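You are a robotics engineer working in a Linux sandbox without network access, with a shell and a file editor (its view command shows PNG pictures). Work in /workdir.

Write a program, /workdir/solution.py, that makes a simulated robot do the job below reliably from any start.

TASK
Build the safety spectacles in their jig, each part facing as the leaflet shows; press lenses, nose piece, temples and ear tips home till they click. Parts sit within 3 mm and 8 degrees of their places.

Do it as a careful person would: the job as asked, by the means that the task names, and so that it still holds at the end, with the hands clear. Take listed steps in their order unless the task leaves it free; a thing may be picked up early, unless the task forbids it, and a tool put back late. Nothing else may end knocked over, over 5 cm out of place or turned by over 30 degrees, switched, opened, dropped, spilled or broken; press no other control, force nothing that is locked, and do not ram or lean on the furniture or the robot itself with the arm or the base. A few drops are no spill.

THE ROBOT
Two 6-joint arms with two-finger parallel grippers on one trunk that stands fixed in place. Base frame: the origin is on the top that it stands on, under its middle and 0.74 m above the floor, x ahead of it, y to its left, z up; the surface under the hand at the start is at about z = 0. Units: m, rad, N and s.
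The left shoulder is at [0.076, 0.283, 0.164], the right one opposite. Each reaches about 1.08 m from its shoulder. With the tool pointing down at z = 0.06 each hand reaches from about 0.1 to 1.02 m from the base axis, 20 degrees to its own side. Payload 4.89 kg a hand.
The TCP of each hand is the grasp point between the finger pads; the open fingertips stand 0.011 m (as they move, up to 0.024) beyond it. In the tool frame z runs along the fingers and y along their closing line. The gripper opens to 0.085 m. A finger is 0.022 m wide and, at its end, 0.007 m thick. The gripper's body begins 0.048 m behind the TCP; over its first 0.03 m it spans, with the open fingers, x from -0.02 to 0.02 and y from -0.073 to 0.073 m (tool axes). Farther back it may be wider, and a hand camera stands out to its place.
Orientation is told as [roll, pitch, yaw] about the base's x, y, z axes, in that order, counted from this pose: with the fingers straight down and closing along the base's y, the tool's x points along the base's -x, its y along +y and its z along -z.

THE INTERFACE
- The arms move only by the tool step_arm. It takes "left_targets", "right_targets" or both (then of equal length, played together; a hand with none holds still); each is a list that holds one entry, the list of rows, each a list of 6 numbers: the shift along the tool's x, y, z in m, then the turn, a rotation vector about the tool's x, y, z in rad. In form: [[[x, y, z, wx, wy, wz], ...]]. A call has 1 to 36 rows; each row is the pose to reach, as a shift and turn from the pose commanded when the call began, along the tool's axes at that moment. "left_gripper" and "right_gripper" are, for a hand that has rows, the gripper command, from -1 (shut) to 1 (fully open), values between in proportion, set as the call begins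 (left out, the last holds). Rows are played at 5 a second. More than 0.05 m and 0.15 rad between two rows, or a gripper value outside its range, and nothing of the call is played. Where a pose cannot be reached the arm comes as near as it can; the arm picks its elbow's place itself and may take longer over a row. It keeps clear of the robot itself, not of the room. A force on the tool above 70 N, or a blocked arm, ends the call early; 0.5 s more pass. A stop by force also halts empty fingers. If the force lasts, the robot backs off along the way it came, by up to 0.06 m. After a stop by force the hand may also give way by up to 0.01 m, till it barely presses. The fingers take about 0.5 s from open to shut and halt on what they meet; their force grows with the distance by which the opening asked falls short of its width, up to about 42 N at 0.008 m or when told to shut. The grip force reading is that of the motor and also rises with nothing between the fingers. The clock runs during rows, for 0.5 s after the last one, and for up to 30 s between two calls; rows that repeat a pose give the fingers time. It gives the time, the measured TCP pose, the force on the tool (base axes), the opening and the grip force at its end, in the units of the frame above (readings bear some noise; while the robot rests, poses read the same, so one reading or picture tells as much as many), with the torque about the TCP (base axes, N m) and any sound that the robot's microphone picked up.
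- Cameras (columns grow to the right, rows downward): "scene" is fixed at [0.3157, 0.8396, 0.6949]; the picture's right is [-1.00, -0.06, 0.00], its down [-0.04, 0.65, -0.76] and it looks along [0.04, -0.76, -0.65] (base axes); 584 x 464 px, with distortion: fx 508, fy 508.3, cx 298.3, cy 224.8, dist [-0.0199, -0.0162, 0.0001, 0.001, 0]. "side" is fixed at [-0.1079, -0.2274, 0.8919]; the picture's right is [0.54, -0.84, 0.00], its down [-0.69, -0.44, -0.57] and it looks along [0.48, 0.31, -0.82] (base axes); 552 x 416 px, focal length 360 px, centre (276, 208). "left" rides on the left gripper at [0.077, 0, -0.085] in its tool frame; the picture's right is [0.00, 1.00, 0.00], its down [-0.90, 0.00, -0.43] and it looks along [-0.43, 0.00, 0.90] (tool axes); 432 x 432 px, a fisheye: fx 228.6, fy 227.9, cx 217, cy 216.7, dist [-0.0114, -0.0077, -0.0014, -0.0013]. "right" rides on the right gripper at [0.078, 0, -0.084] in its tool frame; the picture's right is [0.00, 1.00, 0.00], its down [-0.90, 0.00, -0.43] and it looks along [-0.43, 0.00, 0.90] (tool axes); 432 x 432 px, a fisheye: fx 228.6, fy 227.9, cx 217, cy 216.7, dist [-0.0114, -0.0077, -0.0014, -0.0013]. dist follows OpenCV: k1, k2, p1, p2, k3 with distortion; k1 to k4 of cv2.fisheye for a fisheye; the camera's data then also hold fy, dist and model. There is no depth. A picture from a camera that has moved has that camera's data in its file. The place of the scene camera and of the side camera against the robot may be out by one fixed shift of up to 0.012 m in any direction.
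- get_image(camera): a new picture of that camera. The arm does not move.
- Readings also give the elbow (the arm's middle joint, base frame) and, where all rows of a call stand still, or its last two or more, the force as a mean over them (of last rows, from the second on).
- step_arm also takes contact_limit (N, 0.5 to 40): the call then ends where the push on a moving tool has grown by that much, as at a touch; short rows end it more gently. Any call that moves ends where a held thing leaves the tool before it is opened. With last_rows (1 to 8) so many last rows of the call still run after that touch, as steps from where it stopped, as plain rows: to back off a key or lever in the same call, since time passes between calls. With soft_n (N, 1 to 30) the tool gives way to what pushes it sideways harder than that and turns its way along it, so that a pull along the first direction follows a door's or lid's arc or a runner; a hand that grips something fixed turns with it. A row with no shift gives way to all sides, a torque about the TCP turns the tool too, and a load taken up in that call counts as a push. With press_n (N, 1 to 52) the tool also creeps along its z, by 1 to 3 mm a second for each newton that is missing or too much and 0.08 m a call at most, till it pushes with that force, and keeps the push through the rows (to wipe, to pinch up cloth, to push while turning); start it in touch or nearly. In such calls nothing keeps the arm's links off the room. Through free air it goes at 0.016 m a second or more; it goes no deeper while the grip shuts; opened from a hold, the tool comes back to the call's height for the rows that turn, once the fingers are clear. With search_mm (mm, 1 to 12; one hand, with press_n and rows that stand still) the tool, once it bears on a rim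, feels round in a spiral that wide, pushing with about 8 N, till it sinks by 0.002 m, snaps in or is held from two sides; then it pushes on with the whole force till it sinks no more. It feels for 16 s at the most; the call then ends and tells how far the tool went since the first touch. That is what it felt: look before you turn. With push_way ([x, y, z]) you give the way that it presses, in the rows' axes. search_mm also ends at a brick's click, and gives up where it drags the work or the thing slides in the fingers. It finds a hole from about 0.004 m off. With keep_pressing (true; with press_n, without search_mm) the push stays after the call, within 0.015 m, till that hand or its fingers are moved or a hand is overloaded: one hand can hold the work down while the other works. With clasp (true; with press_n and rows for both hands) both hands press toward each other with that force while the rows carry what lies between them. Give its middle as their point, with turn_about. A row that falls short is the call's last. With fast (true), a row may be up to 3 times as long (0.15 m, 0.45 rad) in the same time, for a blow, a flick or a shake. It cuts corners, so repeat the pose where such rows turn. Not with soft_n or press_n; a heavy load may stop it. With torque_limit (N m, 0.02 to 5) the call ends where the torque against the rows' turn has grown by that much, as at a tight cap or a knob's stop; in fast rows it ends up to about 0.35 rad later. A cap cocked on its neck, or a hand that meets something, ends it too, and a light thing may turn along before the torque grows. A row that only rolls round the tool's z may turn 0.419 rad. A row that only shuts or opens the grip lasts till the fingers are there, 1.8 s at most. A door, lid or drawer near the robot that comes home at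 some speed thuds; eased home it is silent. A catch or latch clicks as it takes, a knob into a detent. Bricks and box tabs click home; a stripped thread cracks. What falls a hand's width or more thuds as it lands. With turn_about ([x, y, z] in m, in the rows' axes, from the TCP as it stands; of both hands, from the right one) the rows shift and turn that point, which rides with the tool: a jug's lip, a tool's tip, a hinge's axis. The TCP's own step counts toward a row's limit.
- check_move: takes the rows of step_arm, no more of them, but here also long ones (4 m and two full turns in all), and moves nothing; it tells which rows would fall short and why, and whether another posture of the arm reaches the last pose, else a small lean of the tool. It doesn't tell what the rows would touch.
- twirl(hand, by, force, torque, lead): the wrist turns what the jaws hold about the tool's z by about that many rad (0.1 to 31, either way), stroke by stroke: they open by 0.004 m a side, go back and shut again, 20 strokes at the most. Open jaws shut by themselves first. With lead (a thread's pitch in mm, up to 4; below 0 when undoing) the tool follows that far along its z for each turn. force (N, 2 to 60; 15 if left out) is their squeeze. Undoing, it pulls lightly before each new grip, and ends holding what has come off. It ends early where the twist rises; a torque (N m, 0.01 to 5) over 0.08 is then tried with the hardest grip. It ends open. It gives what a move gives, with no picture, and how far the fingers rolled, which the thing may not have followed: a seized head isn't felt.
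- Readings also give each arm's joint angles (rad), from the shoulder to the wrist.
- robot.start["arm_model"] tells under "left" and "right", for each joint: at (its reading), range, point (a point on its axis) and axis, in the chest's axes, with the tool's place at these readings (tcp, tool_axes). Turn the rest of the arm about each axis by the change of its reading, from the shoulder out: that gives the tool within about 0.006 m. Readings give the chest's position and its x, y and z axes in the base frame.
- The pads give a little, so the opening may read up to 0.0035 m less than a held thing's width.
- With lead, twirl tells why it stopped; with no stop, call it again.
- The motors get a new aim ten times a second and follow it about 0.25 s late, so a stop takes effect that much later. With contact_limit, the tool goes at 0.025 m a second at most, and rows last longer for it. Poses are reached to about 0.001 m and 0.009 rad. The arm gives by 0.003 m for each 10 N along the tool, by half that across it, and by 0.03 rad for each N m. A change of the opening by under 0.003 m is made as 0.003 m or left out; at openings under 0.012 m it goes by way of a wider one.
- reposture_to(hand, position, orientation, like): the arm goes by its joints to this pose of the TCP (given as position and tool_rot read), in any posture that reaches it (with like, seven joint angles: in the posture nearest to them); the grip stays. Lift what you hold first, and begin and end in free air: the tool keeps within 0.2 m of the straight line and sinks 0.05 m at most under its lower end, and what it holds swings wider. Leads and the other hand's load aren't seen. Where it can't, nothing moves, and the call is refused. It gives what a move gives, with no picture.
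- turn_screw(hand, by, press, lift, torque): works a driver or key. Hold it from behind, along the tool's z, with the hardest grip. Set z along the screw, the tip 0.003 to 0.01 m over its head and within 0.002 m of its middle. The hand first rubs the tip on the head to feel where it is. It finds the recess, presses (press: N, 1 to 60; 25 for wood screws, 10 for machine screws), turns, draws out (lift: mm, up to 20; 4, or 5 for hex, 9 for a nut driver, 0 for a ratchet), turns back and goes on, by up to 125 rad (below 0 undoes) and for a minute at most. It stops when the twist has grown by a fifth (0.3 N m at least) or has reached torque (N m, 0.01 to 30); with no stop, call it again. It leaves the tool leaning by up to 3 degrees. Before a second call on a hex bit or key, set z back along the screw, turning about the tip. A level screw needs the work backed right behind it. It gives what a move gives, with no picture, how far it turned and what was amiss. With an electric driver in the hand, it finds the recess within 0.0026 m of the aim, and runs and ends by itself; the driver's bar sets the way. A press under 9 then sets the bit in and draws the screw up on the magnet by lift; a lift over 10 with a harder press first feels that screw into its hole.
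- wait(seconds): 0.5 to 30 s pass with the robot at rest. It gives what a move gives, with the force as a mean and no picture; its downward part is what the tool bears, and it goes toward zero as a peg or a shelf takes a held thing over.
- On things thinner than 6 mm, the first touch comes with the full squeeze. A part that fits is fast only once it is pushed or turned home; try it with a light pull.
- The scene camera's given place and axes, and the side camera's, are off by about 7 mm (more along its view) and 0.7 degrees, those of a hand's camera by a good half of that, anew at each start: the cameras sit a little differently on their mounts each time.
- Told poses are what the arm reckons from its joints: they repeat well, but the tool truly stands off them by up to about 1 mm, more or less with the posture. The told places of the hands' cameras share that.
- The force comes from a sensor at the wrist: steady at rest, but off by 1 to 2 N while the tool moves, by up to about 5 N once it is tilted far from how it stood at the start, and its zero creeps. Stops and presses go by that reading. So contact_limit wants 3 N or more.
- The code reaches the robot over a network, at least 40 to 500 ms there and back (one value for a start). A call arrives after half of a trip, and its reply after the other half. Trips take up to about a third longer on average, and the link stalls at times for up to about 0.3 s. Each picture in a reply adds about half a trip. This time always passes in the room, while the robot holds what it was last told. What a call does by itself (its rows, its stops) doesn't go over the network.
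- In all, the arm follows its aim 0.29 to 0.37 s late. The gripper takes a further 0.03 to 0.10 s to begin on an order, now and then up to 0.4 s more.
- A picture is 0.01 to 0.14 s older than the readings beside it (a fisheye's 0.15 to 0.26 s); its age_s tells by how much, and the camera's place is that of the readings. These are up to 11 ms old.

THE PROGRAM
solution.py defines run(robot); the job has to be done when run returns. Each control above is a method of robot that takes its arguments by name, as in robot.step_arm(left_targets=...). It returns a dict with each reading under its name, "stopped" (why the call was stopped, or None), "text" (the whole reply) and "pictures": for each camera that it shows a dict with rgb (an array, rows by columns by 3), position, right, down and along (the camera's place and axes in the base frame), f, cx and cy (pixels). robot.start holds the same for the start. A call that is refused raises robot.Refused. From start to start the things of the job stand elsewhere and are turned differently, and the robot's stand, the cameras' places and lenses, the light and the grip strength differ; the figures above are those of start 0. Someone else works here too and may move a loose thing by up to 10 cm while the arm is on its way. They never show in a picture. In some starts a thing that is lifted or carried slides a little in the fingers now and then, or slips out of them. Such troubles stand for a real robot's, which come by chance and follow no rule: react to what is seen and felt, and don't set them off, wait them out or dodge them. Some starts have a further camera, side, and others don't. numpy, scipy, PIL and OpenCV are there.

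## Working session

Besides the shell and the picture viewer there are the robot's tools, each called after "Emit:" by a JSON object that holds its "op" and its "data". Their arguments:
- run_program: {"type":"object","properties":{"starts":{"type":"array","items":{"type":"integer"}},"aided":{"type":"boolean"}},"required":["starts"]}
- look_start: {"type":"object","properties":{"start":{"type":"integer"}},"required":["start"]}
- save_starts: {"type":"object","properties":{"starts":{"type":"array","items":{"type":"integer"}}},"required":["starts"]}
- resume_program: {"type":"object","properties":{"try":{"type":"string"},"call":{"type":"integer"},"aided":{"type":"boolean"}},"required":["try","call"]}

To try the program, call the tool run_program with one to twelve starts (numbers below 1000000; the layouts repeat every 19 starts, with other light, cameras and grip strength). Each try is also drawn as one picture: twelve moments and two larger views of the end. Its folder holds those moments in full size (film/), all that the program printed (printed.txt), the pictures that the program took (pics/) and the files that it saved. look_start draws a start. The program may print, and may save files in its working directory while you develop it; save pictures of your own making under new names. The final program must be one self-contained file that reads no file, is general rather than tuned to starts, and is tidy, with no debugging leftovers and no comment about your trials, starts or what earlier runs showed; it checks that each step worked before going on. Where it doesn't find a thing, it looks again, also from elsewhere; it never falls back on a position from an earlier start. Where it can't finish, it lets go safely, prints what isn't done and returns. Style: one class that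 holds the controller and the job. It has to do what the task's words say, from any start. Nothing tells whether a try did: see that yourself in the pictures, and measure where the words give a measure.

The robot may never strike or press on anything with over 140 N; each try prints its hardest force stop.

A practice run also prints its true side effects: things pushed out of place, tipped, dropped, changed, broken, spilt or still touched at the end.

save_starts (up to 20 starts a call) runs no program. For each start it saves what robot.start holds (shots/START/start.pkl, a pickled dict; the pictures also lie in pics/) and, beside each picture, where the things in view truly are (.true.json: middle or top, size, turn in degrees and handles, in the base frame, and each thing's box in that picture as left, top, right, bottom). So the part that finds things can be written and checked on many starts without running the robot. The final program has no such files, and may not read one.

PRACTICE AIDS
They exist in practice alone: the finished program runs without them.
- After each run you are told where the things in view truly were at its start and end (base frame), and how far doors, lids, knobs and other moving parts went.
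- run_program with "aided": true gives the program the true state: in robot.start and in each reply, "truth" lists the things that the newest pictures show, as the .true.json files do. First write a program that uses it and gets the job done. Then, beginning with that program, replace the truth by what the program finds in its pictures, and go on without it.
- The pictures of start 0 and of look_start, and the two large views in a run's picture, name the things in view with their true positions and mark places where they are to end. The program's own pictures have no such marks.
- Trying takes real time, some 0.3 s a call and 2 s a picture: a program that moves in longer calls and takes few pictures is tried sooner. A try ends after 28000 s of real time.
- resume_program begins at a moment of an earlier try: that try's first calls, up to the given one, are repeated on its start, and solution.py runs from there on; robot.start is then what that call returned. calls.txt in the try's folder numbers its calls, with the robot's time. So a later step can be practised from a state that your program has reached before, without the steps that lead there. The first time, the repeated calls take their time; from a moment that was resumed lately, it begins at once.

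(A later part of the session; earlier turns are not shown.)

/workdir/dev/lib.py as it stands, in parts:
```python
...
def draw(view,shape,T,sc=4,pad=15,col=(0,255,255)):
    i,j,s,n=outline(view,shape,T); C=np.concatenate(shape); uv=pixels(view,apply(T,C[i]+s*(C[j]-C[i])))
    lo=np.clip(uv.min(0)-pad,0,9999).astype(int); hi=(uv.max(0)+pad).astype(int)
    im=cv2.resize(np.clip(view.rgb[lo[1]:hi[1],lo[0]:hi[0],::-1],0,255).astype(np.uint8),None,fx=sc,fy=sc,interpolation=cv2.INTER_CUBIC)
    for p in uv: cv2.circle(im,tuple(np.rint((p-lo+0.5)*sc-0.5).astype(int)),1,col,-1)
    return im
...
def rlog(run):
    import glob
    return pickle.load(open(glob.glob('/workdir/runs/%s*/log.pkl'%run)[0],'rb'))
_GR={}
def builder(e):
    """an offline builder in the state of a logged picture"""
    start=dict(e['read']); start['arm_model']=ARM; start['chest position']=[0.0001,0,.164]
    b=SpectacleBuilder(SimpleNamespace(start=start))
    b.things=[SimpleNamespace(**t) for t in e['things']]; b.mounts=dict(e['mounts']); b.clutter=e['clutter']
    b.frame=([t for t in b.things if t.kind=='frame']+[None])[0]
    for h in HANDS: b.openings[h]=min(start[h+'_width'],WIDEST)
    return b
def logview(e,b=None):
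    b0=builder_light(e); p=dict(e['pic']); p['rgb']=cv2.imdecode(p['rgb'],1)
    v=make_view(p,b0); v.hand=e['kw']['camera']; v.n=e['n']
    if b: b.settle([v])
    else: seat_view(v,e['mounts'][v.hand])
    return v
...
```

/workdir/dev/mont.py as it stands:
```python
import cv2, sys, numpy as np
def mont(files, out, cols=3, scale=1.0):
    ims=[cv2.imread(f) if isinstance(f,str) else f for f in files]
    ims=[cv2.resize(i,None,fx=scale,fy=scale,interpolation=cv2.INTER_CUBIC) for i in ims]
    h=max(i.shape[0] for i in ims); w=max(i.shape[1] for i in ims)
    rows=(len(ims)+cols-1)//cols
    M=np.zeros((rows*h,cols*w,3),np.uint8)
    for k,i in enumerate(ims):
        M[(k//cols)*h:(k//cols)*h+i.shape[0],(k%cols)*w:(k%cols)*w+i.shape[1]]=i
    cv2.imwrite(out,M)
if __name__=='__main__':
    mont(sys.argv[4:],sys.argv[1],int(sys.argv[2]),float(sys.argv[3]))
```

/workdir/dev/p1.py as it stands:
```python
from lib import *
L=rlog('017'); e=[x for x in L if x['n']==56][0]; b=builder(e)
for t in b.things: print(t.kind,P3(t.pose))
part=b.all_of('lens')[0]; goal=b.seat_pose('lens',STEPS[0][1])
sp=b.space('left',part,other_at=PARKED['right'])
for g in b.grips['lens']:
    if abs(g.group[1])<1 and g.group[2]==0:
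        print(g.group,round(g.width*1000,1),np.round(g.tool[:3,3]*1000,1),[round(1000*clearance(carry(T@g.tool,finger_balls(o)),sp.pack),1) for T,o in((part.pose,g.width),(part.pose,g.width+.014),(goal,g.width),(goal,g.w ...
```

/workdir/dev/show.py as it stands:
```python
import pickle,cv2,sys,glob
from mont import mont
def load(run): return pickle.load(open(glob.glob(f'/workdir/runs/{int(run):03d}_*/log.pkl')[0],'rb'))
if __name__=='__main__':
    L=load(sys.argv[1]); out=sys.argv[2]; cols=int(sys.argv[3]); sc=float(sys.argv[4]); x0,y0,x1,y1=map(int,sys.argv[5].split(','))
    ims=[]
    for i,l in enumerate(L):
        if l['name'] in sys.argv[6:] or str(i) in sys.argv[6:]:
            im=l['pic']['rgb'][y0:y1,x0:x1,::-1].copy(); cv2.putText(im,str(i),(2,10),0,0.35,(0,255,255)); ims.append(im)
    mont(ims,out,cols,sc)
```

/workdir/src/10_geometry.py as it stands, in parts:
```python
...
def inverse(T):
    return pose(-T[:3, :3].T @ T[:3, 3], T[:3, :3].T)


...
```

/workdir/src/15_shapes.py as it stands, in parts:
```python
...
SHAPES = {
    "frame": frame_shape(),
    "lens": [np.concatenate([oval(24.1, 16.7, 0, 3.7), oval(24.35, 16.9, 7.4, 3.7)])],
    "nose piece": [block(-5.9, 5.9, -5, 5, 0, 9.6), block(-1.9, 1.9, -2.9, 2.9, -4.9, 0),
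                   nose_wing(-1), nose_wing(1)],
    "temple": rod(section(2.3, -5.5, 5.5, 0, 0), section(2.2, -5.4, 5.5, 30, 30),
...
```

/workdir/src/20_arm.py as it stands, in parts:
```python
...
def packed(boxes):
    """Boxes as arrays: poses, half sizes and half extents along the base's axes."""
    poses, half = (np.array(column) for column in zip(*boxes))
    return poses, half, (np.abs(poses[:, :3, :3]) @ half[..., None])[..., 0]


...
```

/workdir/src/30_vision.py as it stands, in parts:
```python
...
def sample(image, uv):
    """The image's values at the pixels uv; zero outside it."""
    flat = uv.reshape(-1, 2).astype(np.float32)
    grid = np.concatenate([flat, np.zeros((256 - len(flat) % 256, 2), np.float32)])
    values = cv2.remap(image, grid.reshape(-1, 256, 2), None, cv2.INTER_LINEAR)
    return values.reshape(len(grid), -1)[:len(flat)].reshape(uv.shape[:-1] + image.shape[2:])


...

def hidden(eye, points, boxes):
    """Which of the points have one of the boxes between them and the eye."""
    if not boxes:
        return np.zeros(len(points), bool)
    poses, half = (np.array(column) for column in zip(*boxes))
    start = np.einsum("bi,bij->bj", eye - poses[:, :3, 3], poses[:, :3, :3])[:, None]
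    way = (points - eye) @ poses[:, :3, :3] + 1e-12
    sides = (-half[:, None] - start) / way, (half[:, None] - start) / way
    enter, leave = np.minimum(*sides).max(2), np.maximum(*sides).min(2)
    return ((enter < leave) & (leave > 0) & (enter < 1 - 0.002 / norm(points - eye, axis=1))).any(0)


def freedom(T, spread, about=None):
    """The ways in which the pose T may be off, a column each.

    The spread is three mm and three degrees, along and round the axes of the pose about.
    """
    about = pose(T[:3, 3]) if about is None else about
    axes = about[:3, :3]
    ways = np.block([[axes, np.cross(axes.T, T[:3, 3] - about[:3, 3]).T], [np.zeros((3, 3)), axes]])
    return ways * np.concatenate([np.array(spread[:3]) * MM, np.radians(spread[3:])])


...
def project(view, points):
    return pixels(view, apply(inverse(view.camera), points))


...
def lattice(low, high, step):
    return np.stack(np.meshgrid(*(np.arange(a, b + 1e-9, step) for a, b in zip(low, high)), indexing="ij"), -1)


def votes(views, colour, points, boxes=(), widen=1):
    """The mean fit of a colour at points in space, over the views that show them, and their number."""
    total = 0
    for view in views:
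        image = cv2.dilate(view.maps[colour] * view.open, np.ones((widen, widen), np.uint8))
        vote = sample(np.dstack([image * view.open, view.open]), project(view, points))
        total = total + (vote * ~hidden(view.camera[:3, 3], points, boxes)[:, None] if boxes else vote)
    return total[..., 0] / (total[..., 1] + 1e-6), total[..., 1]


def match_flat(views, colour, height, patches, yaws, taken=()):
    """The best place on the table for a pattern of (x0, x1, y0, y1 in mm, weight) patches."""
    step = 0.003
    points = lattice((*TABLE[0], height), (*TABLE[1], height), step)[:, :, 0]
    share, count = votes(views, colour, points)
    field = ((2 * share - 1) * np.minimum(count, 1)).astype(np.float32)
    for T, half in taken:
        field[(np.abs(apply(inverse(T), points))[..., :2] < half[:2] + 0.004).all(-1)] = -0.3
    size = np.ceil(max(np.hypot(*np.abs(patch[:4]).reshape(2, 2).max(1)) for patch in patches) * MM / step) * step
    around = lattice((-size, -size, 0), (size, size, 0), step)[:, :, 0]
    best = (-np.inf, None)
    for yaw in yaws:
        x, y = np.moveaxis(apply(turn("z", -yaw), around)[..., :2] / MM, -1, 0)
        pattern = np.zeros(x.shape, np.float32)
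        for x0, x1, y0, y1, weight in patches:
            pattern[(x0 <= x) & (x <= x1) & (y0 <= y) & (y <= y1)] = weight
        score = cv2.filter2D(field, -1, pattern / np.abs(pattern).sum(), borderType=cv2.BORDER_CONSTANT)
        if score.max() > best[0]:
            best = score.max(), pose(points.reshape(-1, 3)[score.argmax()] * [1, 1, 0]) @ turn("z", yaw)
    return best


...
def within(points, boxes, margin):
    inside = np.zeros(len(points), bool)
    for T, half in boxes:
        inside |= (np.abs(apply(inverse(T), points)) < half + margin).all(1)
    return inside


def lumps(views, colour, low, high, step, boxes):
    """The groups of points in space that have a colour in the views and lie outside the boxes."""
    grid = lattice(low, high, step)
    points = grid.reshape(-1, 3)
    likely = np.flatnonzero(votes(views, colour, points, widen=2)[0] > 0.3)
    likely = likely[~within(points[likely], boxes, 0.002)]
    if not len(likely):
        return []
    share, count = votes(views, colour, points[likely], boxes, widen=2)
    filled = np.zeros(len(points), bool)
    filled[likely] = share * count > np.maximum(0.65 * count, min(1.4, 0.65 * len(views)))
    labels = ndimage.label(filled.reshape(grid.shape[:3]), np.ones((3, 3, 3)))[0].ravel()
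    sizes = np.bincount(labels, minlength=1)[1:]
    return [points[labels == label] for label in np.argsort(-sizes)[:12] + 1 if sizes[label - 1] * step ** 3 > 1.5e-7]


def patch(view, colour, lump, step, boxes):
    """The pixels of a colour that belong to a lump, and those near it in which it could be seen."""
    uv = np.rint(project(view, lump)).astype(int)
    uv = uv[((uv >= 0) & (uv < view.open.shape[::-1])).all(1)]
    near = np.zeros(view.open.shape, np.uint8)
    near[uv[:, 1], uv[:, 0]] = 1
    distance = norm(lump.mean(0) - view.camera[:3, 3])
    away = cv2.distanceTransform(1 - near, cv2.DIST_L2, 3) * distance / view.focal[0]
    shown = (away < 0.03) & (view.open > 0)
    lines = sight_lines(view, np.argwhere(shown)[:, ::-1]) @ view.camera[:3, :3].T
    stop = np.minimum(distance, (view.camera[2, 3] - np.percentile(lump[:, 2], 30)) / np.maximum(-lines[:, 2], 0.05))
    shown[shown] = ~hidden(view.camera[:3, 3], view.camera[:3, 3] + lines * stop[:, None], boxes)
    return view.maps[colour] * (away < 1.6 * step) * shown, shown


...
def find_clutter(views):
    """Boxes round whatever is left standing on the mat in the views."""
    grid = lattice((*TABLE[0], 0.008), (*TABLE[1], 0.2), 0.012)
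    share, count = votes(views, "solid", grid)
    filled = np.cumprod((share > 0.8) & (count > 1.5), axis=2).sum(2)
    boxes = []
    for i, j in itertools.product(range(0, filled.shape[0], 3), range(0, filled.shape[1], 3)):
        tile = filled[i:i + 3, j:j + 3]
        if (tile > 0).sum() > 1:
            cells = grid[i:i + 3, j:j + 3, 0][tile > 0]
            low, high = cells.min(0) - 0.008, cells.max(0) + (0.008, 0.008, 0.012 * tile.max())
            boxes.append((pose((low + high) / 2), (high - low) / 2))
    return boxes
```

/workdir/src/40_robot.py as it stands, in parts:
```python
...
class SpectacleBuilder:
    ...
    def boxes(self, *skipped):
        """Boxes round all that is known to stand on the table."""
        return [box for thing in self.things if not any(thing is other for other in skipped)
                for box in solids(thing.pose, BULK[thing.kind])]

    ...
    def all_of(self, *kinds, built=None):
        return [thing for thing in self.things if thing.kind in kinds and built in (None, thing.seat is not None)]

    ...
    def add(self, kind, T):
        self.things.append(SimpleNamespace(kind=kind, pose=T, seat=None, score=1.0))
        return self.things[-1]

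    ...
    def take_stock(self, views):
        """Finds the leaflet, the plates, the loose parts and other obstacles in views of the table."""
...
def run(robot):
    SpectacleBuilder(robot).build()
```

```bash
cd /workdir && python - <<'E'
p='dev/lib.py'; s=open(p).read()
s=s.replace("""    return pickle.load(open(glob.glob('/workdir/runs/%s*/log.pkl'%run)[0],'rb'))
""","""    L=pickle.load(open(glob.glob('/workdir/runs/%s*/log.pkl'%run)[0],'rb')); last={}
    for e in L:
        if 'left_position' in e['read']: last=e['read']
        else: e['read']=dict(last,**e['read'])
    return L
""")
open(p,'w').write(s)
E
cd dev && python p1.py
```

```text
frame ([299.8, 149.1, 26.0], np.float64(-89.9), np.float64(0.0))
jig ([299.8, 149.1, 0.0], np.float64(-89.9), np.float64(0.0))
leaflet ([460.0, 71.0, 0.0], np.float64(-91.0), np.float64(27.0))
lens rest ([305.2, 367.8, -0.1], np.float64(-108.7), np.float64(0.1))
holder ([325.2, -105.4, 0.4], np.float64(-110.7), np.float64(0.4))
lens ([319.5, 316.1, 20.8], np.float64(-106.1), np.float64(0.4))
lens ([347.9, 401.4, 20.4], np.float64(-107.8), np.float64(1.8))
ear tip ([272.7, -148.2, 12.0], np.float64(-111.9), np.float64(1.3))
ear tip ([340.6, -173.6, 12.6], np.float64(-115.1), np.float64(1.6))
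nose piece ([213.7, 94.8, 6.2], np.float64(90.6), np.float64(16.2))
temple ([382.0, -61.7, 29.5], np.float64(63.0), np.float64(3.8))
temple ([314.1, -35.6, 17.8], np.float64(50.0), np.float64(4.1))
side shield ([190.7, 34.8, -0.8], np.float64(-113.9), np.float64(3.9))
side shield ([173.1, -107.0, -0.5], np.float64(91.5), np.float64(3.4))
(0, 0, 0) 33.7 [ 0.   0.1 27.2] [np.float64(4.2), np.float64(9.8), np.float64(-0.0), np.float64(0.9)]
(0, 0, 0) 33.7 [ 0.   0.1 25.7] [np.float64(2.8), np.float64(9.0), np.float64(-1.5), np.float64(-0.2)]
(0, 0, 0) 33.7 [ 0.   0.1 24.2] [np.float64(1.4), np.float64(8.2), np.float64(-3.0), np.float64(-1.7)]
(0, 0, 0) 33.7 [ 3.   0.1 27.2] [np.float64(4.3), np.float64(9.9), np.float64(-0.0), np.float64(0.9)]
(0, 0, 0) 33.7 [ 3.   0.1 25.7] [np.float64(2.8), np.float64(9.1), np.float64(-1.5), np.float64(-0.2)]
(0, 0, 0) 33.7 [ 3.   0.1 24.2] [np.float64(1.5), np.float64(8.4), np.float64(-3.0), np.float64(-1.7)]
(0, 0, 0) 33.7 [-3.   0.1 27.2] [np.float64(4.2), np.float64(9.7), np.float64(-0.0), np.float64(0.9)]
(0, 0, 0) 33.7 [-3.   0.1 25.7] [np.float64(2.7), np.float64(8.8), np.float64(-1.5), np.float64(-0.2)]
(0, 0, 0) 33.7 [-3.   0.1 24.2] [np.float64(1.3), np.float64(8.1), np.float64(-3.0), np.float64(-1.7)]
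(0, 0, 0) 33.7 [ 5.5  0.1 27.2] [np.float64(4.3), np.float64(10.0), np.float64(-0.0), np.float64(0.9)]
(0, 0, 0) 33.7 [ 5.5  0.1 25.7] [np.float64(2.9), np.float64(9.2), np.float64(-1.5), np.float64(-0.2)]
(0, 0, 0) 33.7 [ 5.5  0.1 24.2] [np.float64(1.6), np.float64(8.5), np.float64(-3.0), np.float64(-1.7)]
(0, 0, 0) 33.7 [-5.5  0.1 27.2] [np.float64(4.2), np.float64(9.7), np.float64(-0.0), np.float64(0.9)]
(0, 0, 0) 33.7 [-5.5  0.1 25.7] [np.float64(2.8), np.float64(8.9), np.float64(-1.5), np.float64(-0.2)]
(0, 0, 0) 33.7 [-5.5  0.1 24.2] [np.float64(1.4), np.float64(8.1), np.float64(-3.0), np.float64(-1.7)]
(0, 0, 0) 33.7 [ 8.   0.1 27.2] [np.float64(4.3), np.float64(10.1), np.float64(-0.0), np.float64(0.9)]
(0, 0, 0) 33.7 [ 8.   0.1 25.7] [np.float64(2.9), np.float64(9.3), np.float64(-1.5), np.float64(-0.2)]
(0, 0, 0) 33.7 [ 8.   0.1 24.2] [np.float64(1.6), np.float64(8.6), np.float64(-3.0), np.float64(-1.7)]
(0, 0, 0) 33.6 [-8.   0.  27.2] [np.float64(4.2), np.float64(9.7), np.float64(-0.0), np.float64(0.9)]
(0, 0, 0) 33.6 [-8.   0.  25.7] [np.float64(2.7), np.float64(8.8), np.float64(-1.5), np.float64(-0.2)]
(0, 0, 0) 33.6 [-8.   0.  24.2] [np.float64(1.3), np.float64(8.1), np.float64(-3.0), np.float64(-1.7)]
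(1, 0, 0) 48.7 [ 0.   0.  25.1] [np.float64(8.4), np.float64(15.9), np.float64(-2.0), np.float64(-0.6)]
(1, 0, 0) 48.7 [ 0.   0.  23.6] [np.float64(7.8), np.float64(14.4), np.float64(-2.8), np.float64(-2.1)]
(1, 0, 0) 48.7 [ 0.   0.  22.1] [np.float64(7.3), np.float64(12.9), np.float64(-3.0), np.float64(-3.6)]
(1, 0, 0) 48.7 [ 0.   3.  25.1] [np.float64(8.3), np.float64(15.9), np.float64(-2.0), np.float64(-0.6)]
(1, 0, 0) 48.7 [ 0.   3.  23.6] [np.float64(7.6), np.float64(14.5), np.float64(-2.8), np.float64(-2.1)]
(1, 0, 0) 48.7 [ 0.   3.  22.1] [np.float64(7.2), np.float64(13.0), np.float64(-3.0), np.float64(-3.6)]
(1, 0, 0) 48.7 [-0.  -3.  25.1] [np.float64(8.5), np.float64(15.9), np.float64(-2.0), np.float64(-0.6)]
(1, 0, 0) 48.7 [-0.  -3.  23.6] [np.float64(7.9), np.float64(14.4), np.float64(-2.8), np.float64(-2.1)]
(1, 0, 0) 48.7 [-0.  -3.  22.1] [np.float64(7.5), np.float64(12.9), np.float64(-3.0), np.float64(-3.6)]
(1, 0, 0) 48.7 [ 0.   5.5 25.1] [np.float64(8.3), np.float64(15.9), np.float64(-2.0), np.float64(-0.6)]
(1, 0, 0) 48.7 [ 0.   5.5 23.6] [np.float64(7.6), np.float64(14.5), np.float64(-2.8), np.float64(-2.1)]
(1, 0, 0) 48.7 [ 0.   5.5 22.1] [np.float64(7.2), np.float64(13.0), np.float64(-3.0), np.float64(-3.6)]
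(1, 0, 0) 48.7 [-0.  -5.5 25.1] [np.float64(8.6), np.float64(15.9), np.float64(-2.0), np.float64(-0.6)]
(1, 0, 0) 48.7 [-0.  -5.5 23.6] [np.float64(8.0), np.float64(14.4), np.float64(-2.8), np.float64(-2.1)]
(1, 0, 0) 48.7 [-0.  -5.5 22.1] [np.float64(7.6), np.float64(12.9), np.float64(-3.0), np.float64(-3.6)]
(1, 0, 0) 48.7 [ 0.   8.  25.1] [np.float64(8.3), np.float64(15.9), np.float64(-2.0), np.float64(-0.6)]
(1, 0, 0) 48.7 [ 0.   8.  23.6] [np.float64(7.6), np.float64(14.5), np.float64(-2.8), np.float64(-2.1)]
(1, 0, 0) 48.7 [ 0.   8.  22.1] [np.float64(7.1), np.float64(13.0), np.float64(-3.0), np.float64(-3.6)]
(1, 0, 0) 48.7 [-0.  -8.  25.1] [np.float64(8.7), np.float64(15.9), np.float64(-2.0), np.float64(-0.6)]
(1, 0, 0) 48.7 [-0.  -8.  23.6] [np.float64(8.1), np.float64(14.4), np.float64(-2.0), np.float64(-2.0)]
(1, 0, 0) 48.7 [-0.  -8.  22.1] [np.float64(7.7), np.float64(12.9), np.float64(-3.0), np.float64(-2.0)]
```

```bash
cd /workdir && cat dev/truth.py | head -50; ls shots/0 shots/0/pics; python - <<'E'
import json,glob
f=glob.glob('/workdir/shots/6/pics/*scene*.true.json')[0]
d=json.load(open(f)); 
for t in (d if isinstance(d,list) else d['things']): print(json.dumps(t)[:330])
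E
```

```text
import json,glob
def truth(i):
    T={}
    for f in glob.glob(f'/workdir/shots/{i}/pics/*.true.json'):
        for t in json.load(open(f))['things']:
            T[(t['name'],tuple(t.get('centre',t.get('top',()))))]=t
    return [T[k] for k in sorted(T)]
if __name__=='__main__':
  seen=set()
  ab={'ear tip':'tip','leaflet':'leaf','nose piece':'nose','safety frame temple':'tem','safety lens':'lens','side shield':'sh','temple holder':'hold','lens rest':'rest','safety frame front':'front'}
  for i in range(20):
    s=[]
    for t in truth(i):
        if t['name'] not in ab or 'size' not in t:
            if t['name'] not in seen: print('   NEW',t); seen.add(t['name'])
            continue
        if ab[t['name']] in('tip','tem','lens'): continue
        s.append(f"{ab[t['name']]}({t['centre'][0]*1000:.0f},{t['centre'][1]*1000:.0f},{t['centre'][2]*1000:.0f}|{t['yaw']:.0f})")
    print(i,' '.join(s))
shots/0:
pics
start.pkl

shots/0/pics:
000_left.json
000_left.png
000_left.true.json
000_right.json
000_right.png
000_right.true.json
000_scene.json
000_scene.png
000_scene.true.json
000_side.json
000_side.png
000_side.true.json
{"name": "side shield", "centre": [0.346, 0.04, 0.025], "size": [0.009, 0.038, 0.035], "yaw": 167.0, "tilt": 0, "foot_top_z": [0.008, 0.043], "box": [347, 255, 364, 276]}
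{"name": "side shield", "centre": [0.462, -0.197, 0.004], "size": [0.009, 0.038, 0.035], "yaw": 125.0, "tilt": 90, "foot_top_z": [-0.003, 0.011], "box": [344, 194, 361, 203]}
{"name": "nose piece", "centre": [0.45, 0.1, 0.006], "size": [0.02, 0.028, 0.016], "yaw": -51.0, "tilt": 15, "foot_top_z": [-0.005, 0.018], "box": [279, 266, 296, 277]}
{"name": "safety lens", "centre": [0.266, 0.306, 0.025], "size": [0.049, 0.034, 0.008], "yaw": -86.0, "tilt": 0, "foot_top_z": [0.021, 0.029], "box": [309, 370, 341, 404]}
{"name": "safety frame temple", "centre": [0.299, -0.173, 0.066], "size": [0.005, 0.011, 0.122], "yaw": -57.0, "tilt": 0, "foot_top_z": [0.006, 0.127], "box": [418, 169, 428, 214]}
{"name": "ear tip", "centre": [0.359, -0.277, 0.034], "size": [0.009, 0.025, 0.043], "yaw": -57.0, "tilt": 0, "foot_top_z": [0.012, 0.055], "box": [404, 173, 418, 192]}
{"name": "safety lens", "centre": [0.272, 0.216, 0.025], "size": [0.049, 0.034, 0.008], "yaw": -86.0, "tilt": 0, "foot_top_z": [0.021, 0.029], "box": [335, 329, 364, 357]}
{"name": "safety frame temple", "centre": [0.359, -0.134, 0.066], "size": [0.005, 0.011, 0.122], "yaw": -57.0, "tilt": 0, "foot_top_z": [0.006, 0.127], "box": [383, 170, 391, 215]}
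{"name": "ear tip", "centre": [0.419, -0.238, 0.034], "size": [0.009, 0.025, 0.043], "yaw": -57.0, "tilt": 0, "foot_top_z": [0.012, 0.055], "box": [372, 174, 385, 192]}
{"name": "sealed poly bag box", "centre": [0.68, -0.47, 0.035], "size": [0.17, 0.12, 0.07], "yaw": -93.0, "tilt": 0, "foot_top_z": [0.0, 0.07], "box": [291, 97, 358, 151]}
{"name": "sealed screw box", "centre": [0.67, 0.574, 0.105], "size": [0.17, 0.12, 0.07], "yaw": -86.0, "tilt": 0, "foot_top_z": [0.07, 0.14], "box": [-9, 301, 32, 384]}
{"name": "leaflet", "centre": [0.595, 0.024, 0.133], "size": [0.42, 0.193, 0.265], "yaw": -87.0, "tilt": 0, "foot_top_z": [0.0, 0.265], "box": [128, 67, 331, 309]}
{"name": "sealed screw box", "centre": [0.67, 0.58, 0.035], "size": [0.17, 0.12, 0.07], "yaw": -93.0, "tilt": 0, "foot_top_z": [0.0, 0.07], "box": [-8, 356, 42, 434]}
{"name": "temple holder", "centre": [0.359, -0.205, 0.015], "size": [0.17, 0.14, 0.03], "yaw": -57.0, "tilt": 0, "foot_top_z": [0.0, 0.03], "box": [359, 185, 441, 233]}
{"name": "steel test ball", "centre": [0.275, 0.406, 0.012], "size": [0.016, 0.016, 0.016], "yaw": -128.0, "tilt": 0, "foot_top_z": [0.004, 0.02], "box": [274, 440, 287, 454]}
{"name": "odds tin", "centre": [0.275, 0.406, 0.009], "size": [0.052, 0.052, 0.018], "yaw": -128.0, "tilt": 0, "foot_top_z": [0.0, 0.018], "box": [256, 424, 305, 469]}
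```

```bash
cd /workdir/dev && cat mont.py && cat > p2.py <<'E'
from lib import *
L=rlog('017'); e=[x for x in L if x['n']==50][0]; b=builder(e)
views=[logview(x,b) for x in L if 'pic' in x and x['n']<48]
ims=[]
for t in b.all_of('temple')[:1]:
    for v in views:
        try:
            im=draw(v,SHAPES['temple'],inverse(v.camera)@t.pose,sc=3,pad=18)
            if im.size: ims.append(im)
        except Exception as ex: pass
cv2.imwrite('../v/a.png',mont(ims,1500))
import cProfile,pstats
cProfile.run('b.take_stock(views)','/tmp/prof'); pstats.Stats('/tmp/prof').sort_stats('cumtime').print_stats(22)
E
python p2.py | cut -c1-150
```

```text
import cv2, sys, numpy as np
def mont(files, out, cols=3, scale=1.0):
    ims=[cv2.imread(f) if isinstance(f,str) else f for f in files]
    ims=[cv2.resize(i,None,fx=scale,fy=scale,interpolation=cv2.INTER_CUBIC) for i in ims]
    h=max(i.shape[0] for i in ims); w=max(i.shape[1] for i in ims)
    rows=(len(ims)+cols-1)//cols
    M=np.zeros((rows*h,cols*w,3),np.uint8)
    for k,i in enumerate(ims):
        M[(k//cols)*h:(k//cols)*h+i.shape[0],(k%cols)*w:(k%cols)*w+i.shape[1]]=i
    cv2.imwrite(out,M)
if __name__=='__main__':
    mont(sys.argv[4:],sys.argv[1],int(sys.argv[2]),float(sys.argv[3]))Traceback (most recent call last):
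  File "/workdir/dev/p2.py", line 11, in <module>
    cv2.imwrite('../v/a.png',mont(ims,1500))
                             ~~~~^^^^^^^^^^
  File "/workdir/dev/mont.py", line 10, in mont
    cv2.imwrite(out,M)
    ~~~~~~~~~~~^^^^^^^
cv2.error: OpenCV(4.12.0) :-1: error: (-5:Bad argument) in function 'imwrite'
> Overload resolution failed:
>  - Expected 'filename' to be a str or path-like object
>  - Expected 'filename' to be a str or path-like object
```

```bash
cd /workdir/dev && sed -i "s|cv2.imwrite('../v/a.png',mont(ims,1500))|mont(ims,'../v/a.png',6)|" p2.py && python p2.py | cut -c1-150
```

```text
Mon Dec 28 19:53:16 2026    /tmp/prof

         2390248 function calls (2377652 primitive calls) in 43.215 seconds

   Ordered by: cumulative time
   List reduced from 310 to 22 due to restriction <22>

   ncalls  tottime  percall  cumtime  percall filename:lineno(function)
        1    0.000    0.000   43.215   43.215 {built-in method builtins.exec}
        1    0.000    0.000   43.215   43.215 <string>:1(<module>)
        1    0.001    0.001   43.215   43.215 /workdir/src/40_robot.py:250(take_stock)
        5    0.006    0.001   40.303    8.061 /workdir/src/40_robot.py:276(search)
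       15    0.403    0.027   27.930    1.862 /workdir/src/30_vision.py:208(votes)
        5    0.233    0.047   27.723    5.545 /workdir/src/30_vision.py:311(lumps)
     2960    6.455    0.002   19.359    0.007 /workdir/src/30_vision.py:111(hidden)
   133787   15.050    0.000   15.050    0.000 {method 'reduce' of 'numpy.ufunc' objects}
       42    0.009    0.000   12.463    0.297 /workdir/src/30_vision.py:413(recognise)
      976    0.011    0.000    8.391    0.009 /workdir/src/30_vision.py:175(project)
    24571    0.020    0.000    8.008    0.000 {method 'max' of 'numpy.ndarray' objects}
    31478    6.933    0.000    6.933    0.000 /workdir/src/30_vision.py:33(pixels)
     9339    0.009    0.000    5.972    0.001 {method 'min' of 'numpy.ndarray' objects}
      672    0.585    0.001    3.560    0.005 /workdir/src/30_vision.py:327(patch)
      111    0.061    0.001    3.209    0.029 /workdir/src/30_vision.py:150(fit)
      378    0.008    0.000    3.203    0.008 /workdir/src/30_vision.py:422(merit)
      378    1.703    0.005    3.150    0.008 /workdir/src/30_vision.py:391(overlap)
     2208    0.143    0.000    3.062    0.001 /workdir/src/30_vision.py:134(edge_terms)
       27    0.049    0.002    2.420    0.090 /workdir/src/30_vision.py:371(likely_poses)
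    27019    0.014    0.000    2.289    0.000 {built-in method builtins.sorted}
```

View /workdir/v/a.png

```text
read_image /workdir/v/a.png failed: ret.returncode=1, ret.stderr=b'convert: the picture is 7416x2277 pixels; each side may be at most 4096\n'
```

```bash
cd /workdir && python - <<'E'
p='src/30_vision.py'; s=open(p).read()
old=s[s.index('def hidden(eye'):s.index('def freedom(')]
new='''def hidden(eye, points, boxes):
    """Which of the points have one of the boxes between them and the eye."""
    behind = np.zeros(len(points), bool)
    if not boxes or not len(points):
        return behind
    poses, half, extent = packed(boxes)
    low, high = np.minimum(points.min(0), eye), np.maximum(points.max(0), eye)
    near = ((poses[:, :3, 3] + extent > low) & (poses[:, :3, 3] - extent < high)).all(1)
    way = (points - eye).T.astype(np.float32)
    short = 1 - 0.002 / norm(way, axis=0)
    for T, size in zip(poses[near], half[near]):
        start, pace = (eye - T[:3, 3]) @ T[:3, :3], 1 / (T[:3, :3].T.astype(np.float32) @ way + 1e-9)
        middle, span = -start.astype(np.float32)[:, None] * pace, size.astype(np.float32)[:, None] * np.abs(pace)
        enter, leave = (middle - span).max(0), (middle + span).min(0)
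        behind |= (enter < leave) & (leave > 0) & (enter < short)
    return behind


'''
s=s.replace(old,new)
old=s[s.index('def lumps('):s.index('def patch(')]
new='''def lumps(views, colour, low, high, step, boxes):
    """The groups of points in space that have a colour in the views and lie outside the boxes."""
    grid = lattice(low, np.add(high, step), step)
    points = grid.reshape(-1, 3)
    rough = votes(views, colour, grid[::3, ::3, ::3] + step, radius=2 * step)[0] > 0.3
    likely = np.flatnonzero(rough[np.ix_(*(np.arange(size) // 3 for size in grid.shape[:3]))])
    likely = likely[votes(views, colour, points[likely])[0] > 0.3]
    likely = likely[~within(points[likely], boxes, 0.002)]
    share, count = votes(views, colour, points[likely], boxes)
    filled = np.zeros(len(points), bool)
    filled[likely] = share * count > np.maximum(0.65 * count, min(1.4, 0.65 * len(views)))
    labels = ndimage.label(filled.reshape(grid.shape[:3]), np.ones((3, 3, 3)))[0].ravel()
    sizes = np.bincount(labels, minlength=1)[1:]
    return [points[labels == label] for label in np.argsort(-sizes)[:12] + 1 if sizes[label - 1] * step ** 3 > 1.5e-7]


'''
s=s.replace(old,new)
old=s[s.index('def votes('):s.index('def match_flat(')]
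new='''def votes(views, colour, points, boxes=(), radius=0.0005):
    """The mean fit of a colour within a radius of points, over the views that show them, and their number."""
    total = 0
    for view in views:
        width = 1 + int(np.ceil(2 * radius * view.focal[0] / view.camera[2, 3]))
        image = cv2.dilate(view.maps[colour] * view.open, np.ones((width, width), np.uint8))
        vote = sample(np.dstack([image * view.open, view.open]), project(view, points))
        total = total + (vote * ~hidden(view.camera[:3, 3], points, boxes)[:, None] if boxes else vote)
    return total[..., 0] / (total[..., 1] + 1e-6), total[..., 1]


'''
s=s.replace(old,new)
s=s.replace("share, count = votes(views, colour, points)\n    field","share, count = votes(views, colour, points, radius=0)\n    field")
s=s.replace('''share, count = votes(views, "solid", grid)''','''share, count = votes(views, "solid", grid, radius=0)''')
s=s.replace('''    return values.reshape(len(grid), -1)[:len(flat)].reshape(uv.shape[:-1] + image.shape[2:])''','''    return values.reshape(len(grid), -1)[:len(flat)].reshape(uv.shape[:-1] + image.shape[2:])''')
open(p,'w').write(s)
E
cd dev; sed -i "s|if im.size: ims.append(im)|if im.size and max(im.shape)<700: ims.append(im)|" p2.py; cat >> p2.py <<'E'
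for t in b.things: print(t.kind,P3(t.pose),round(t.score,2))
E
python p2.py | cut -c1-150
```

```text
Mon Dec 28 19:54:01 2026    /tmp/prof

         2664328 function calls (2650148 primitive calls) in 22.516 seconds

   Ordered by: cumulative time
   List reduced from 314 to 22 due to restriction <22>

   ncalls  tottime  percall  cumtime  percall filename:lineno(function)
        1    0.000    0.000   22.516   22.516 {built-in method builtins.exec}
        1    0.000    0.000   22.516   22.516 <string>:1(<module>)
        1    0.001    0.001   22.516   22.516 /workdir/src/40_robot.py:250(take_stock)
        5    0.005    0.001   19.457    3.891 /workdir/src/40_robot.py:276(search)
       43    0.011    0.000   13.495    0.314 /workdir/src/30_vision.py:420(recognise)
       20    0.182    0.009    5.843    0.292 /workdir/src/30_vision.py:214(votes)
        5    0.311    0.062    5.835    1.167 /workdir/src/30_vision.py:318(lumps)
      448    0.010    0.000    4.425    0.010 /workdir/src/30_vision.py:429(merit)
      448    2.272    0.005    4.352    0.010 /workdir/src/30_vision.py:398(overlap)
      131    0.077    0.001    3.775    0.029 /workdir/src/30_vision.py:156(fit)
     2256    0.162    0.000    3.583    0.002 /workdir/src/30_vision.py:140(edge_terms)
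   174830    3.567    0.000    3.567    0.000 {method 'reduce' of 'numpy.ufunc' objects}
    27660    0.017    0.000    3.161    0.000 {built-in method builtins.sorted}
     3024    2.048    0.001    2.992    0.001 /workdir/src/30_vision.py:111(hidden)
       32    0.064    0.002    2.826    0.088 /workdir/src/30_vision.py:378(likely_poses)
      128    1.018    0.008    2.553    0.020 /workdir/src/30_vision.py:366(wedge_in)
     1072    0.006    0.000    2.500    0.002 /workdir/src/30_vision.py:181(project)
    35894    2.479    0.000    2.479    0.000 /workdir/src/30_vision.py:33(pixels)
      688    0.633    0.001    2.329    0.003 /workdir/src/30_vision.py:334(patch)
        4    0.069    0.017    2.246    0.561 /workdir/src/30_vision.py:225(match_flat)
        3    0.000    0.000    1.841    0.614 /workdir/src/30_vision.py:285(find_plate)
    41660    0.035    0.000    1.816    0.000 {method 'max' of 'numpy.ndarray' objects}


frame ([299.8, 149.1, 26.0], np.float64(-89.9), np.float64(0.0)) 1.0
jig ([299.8, 149.1, 0.0], np.float64(-89.9), np.float64(0.0)) 1.0
leaflet ([460.0, 71.0, 0.0], np.float64(-91.0), np.float64(27.0)) 1.0
lens rest ([305.2, 367.8, -0.1], np.float64(-108.7), np.float64(0.1)) 1.0
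holder ([325.2, -105.4, 0.4], np.float64(-110.7), np.float64(0.4)) 1.0
lens ([347.9, 401.5, 19.3], np.float64(-108.3), np.float64(4.3)) 0.79
lens ([319.5, 316.1, 20.8], np.float64(-106.1), np.float64(0.4)) 0.79
ear tip ([272.7, -148.2, 12.0], np.float64(-111.9), np.float64(1.3)) 0.84
ear tip ([340.6, -173.6, 12.6], np.float64(-115.0), np.float64(1.6)) 0.78
nose piece ([213.7, 94.8, 6.2], np.float64(90.6), np.float64(16.2)) 0.85
temple ([382.0, -61.6, 29.5], np.float64(63.0), np.float64(3.8)) 0.63
temple ([314.1, -35.6, 17.8], np.float64(50.0), np.float64(4.1)) 0.55
side shield ([190.7, 34.8, -0.8], np.float64(-113.9), np.float64(3.9)) 0.77
side shield ([173.1, -107.0, -0.5], np.float64(91.5), np.float64(3.4)) 0.76
```

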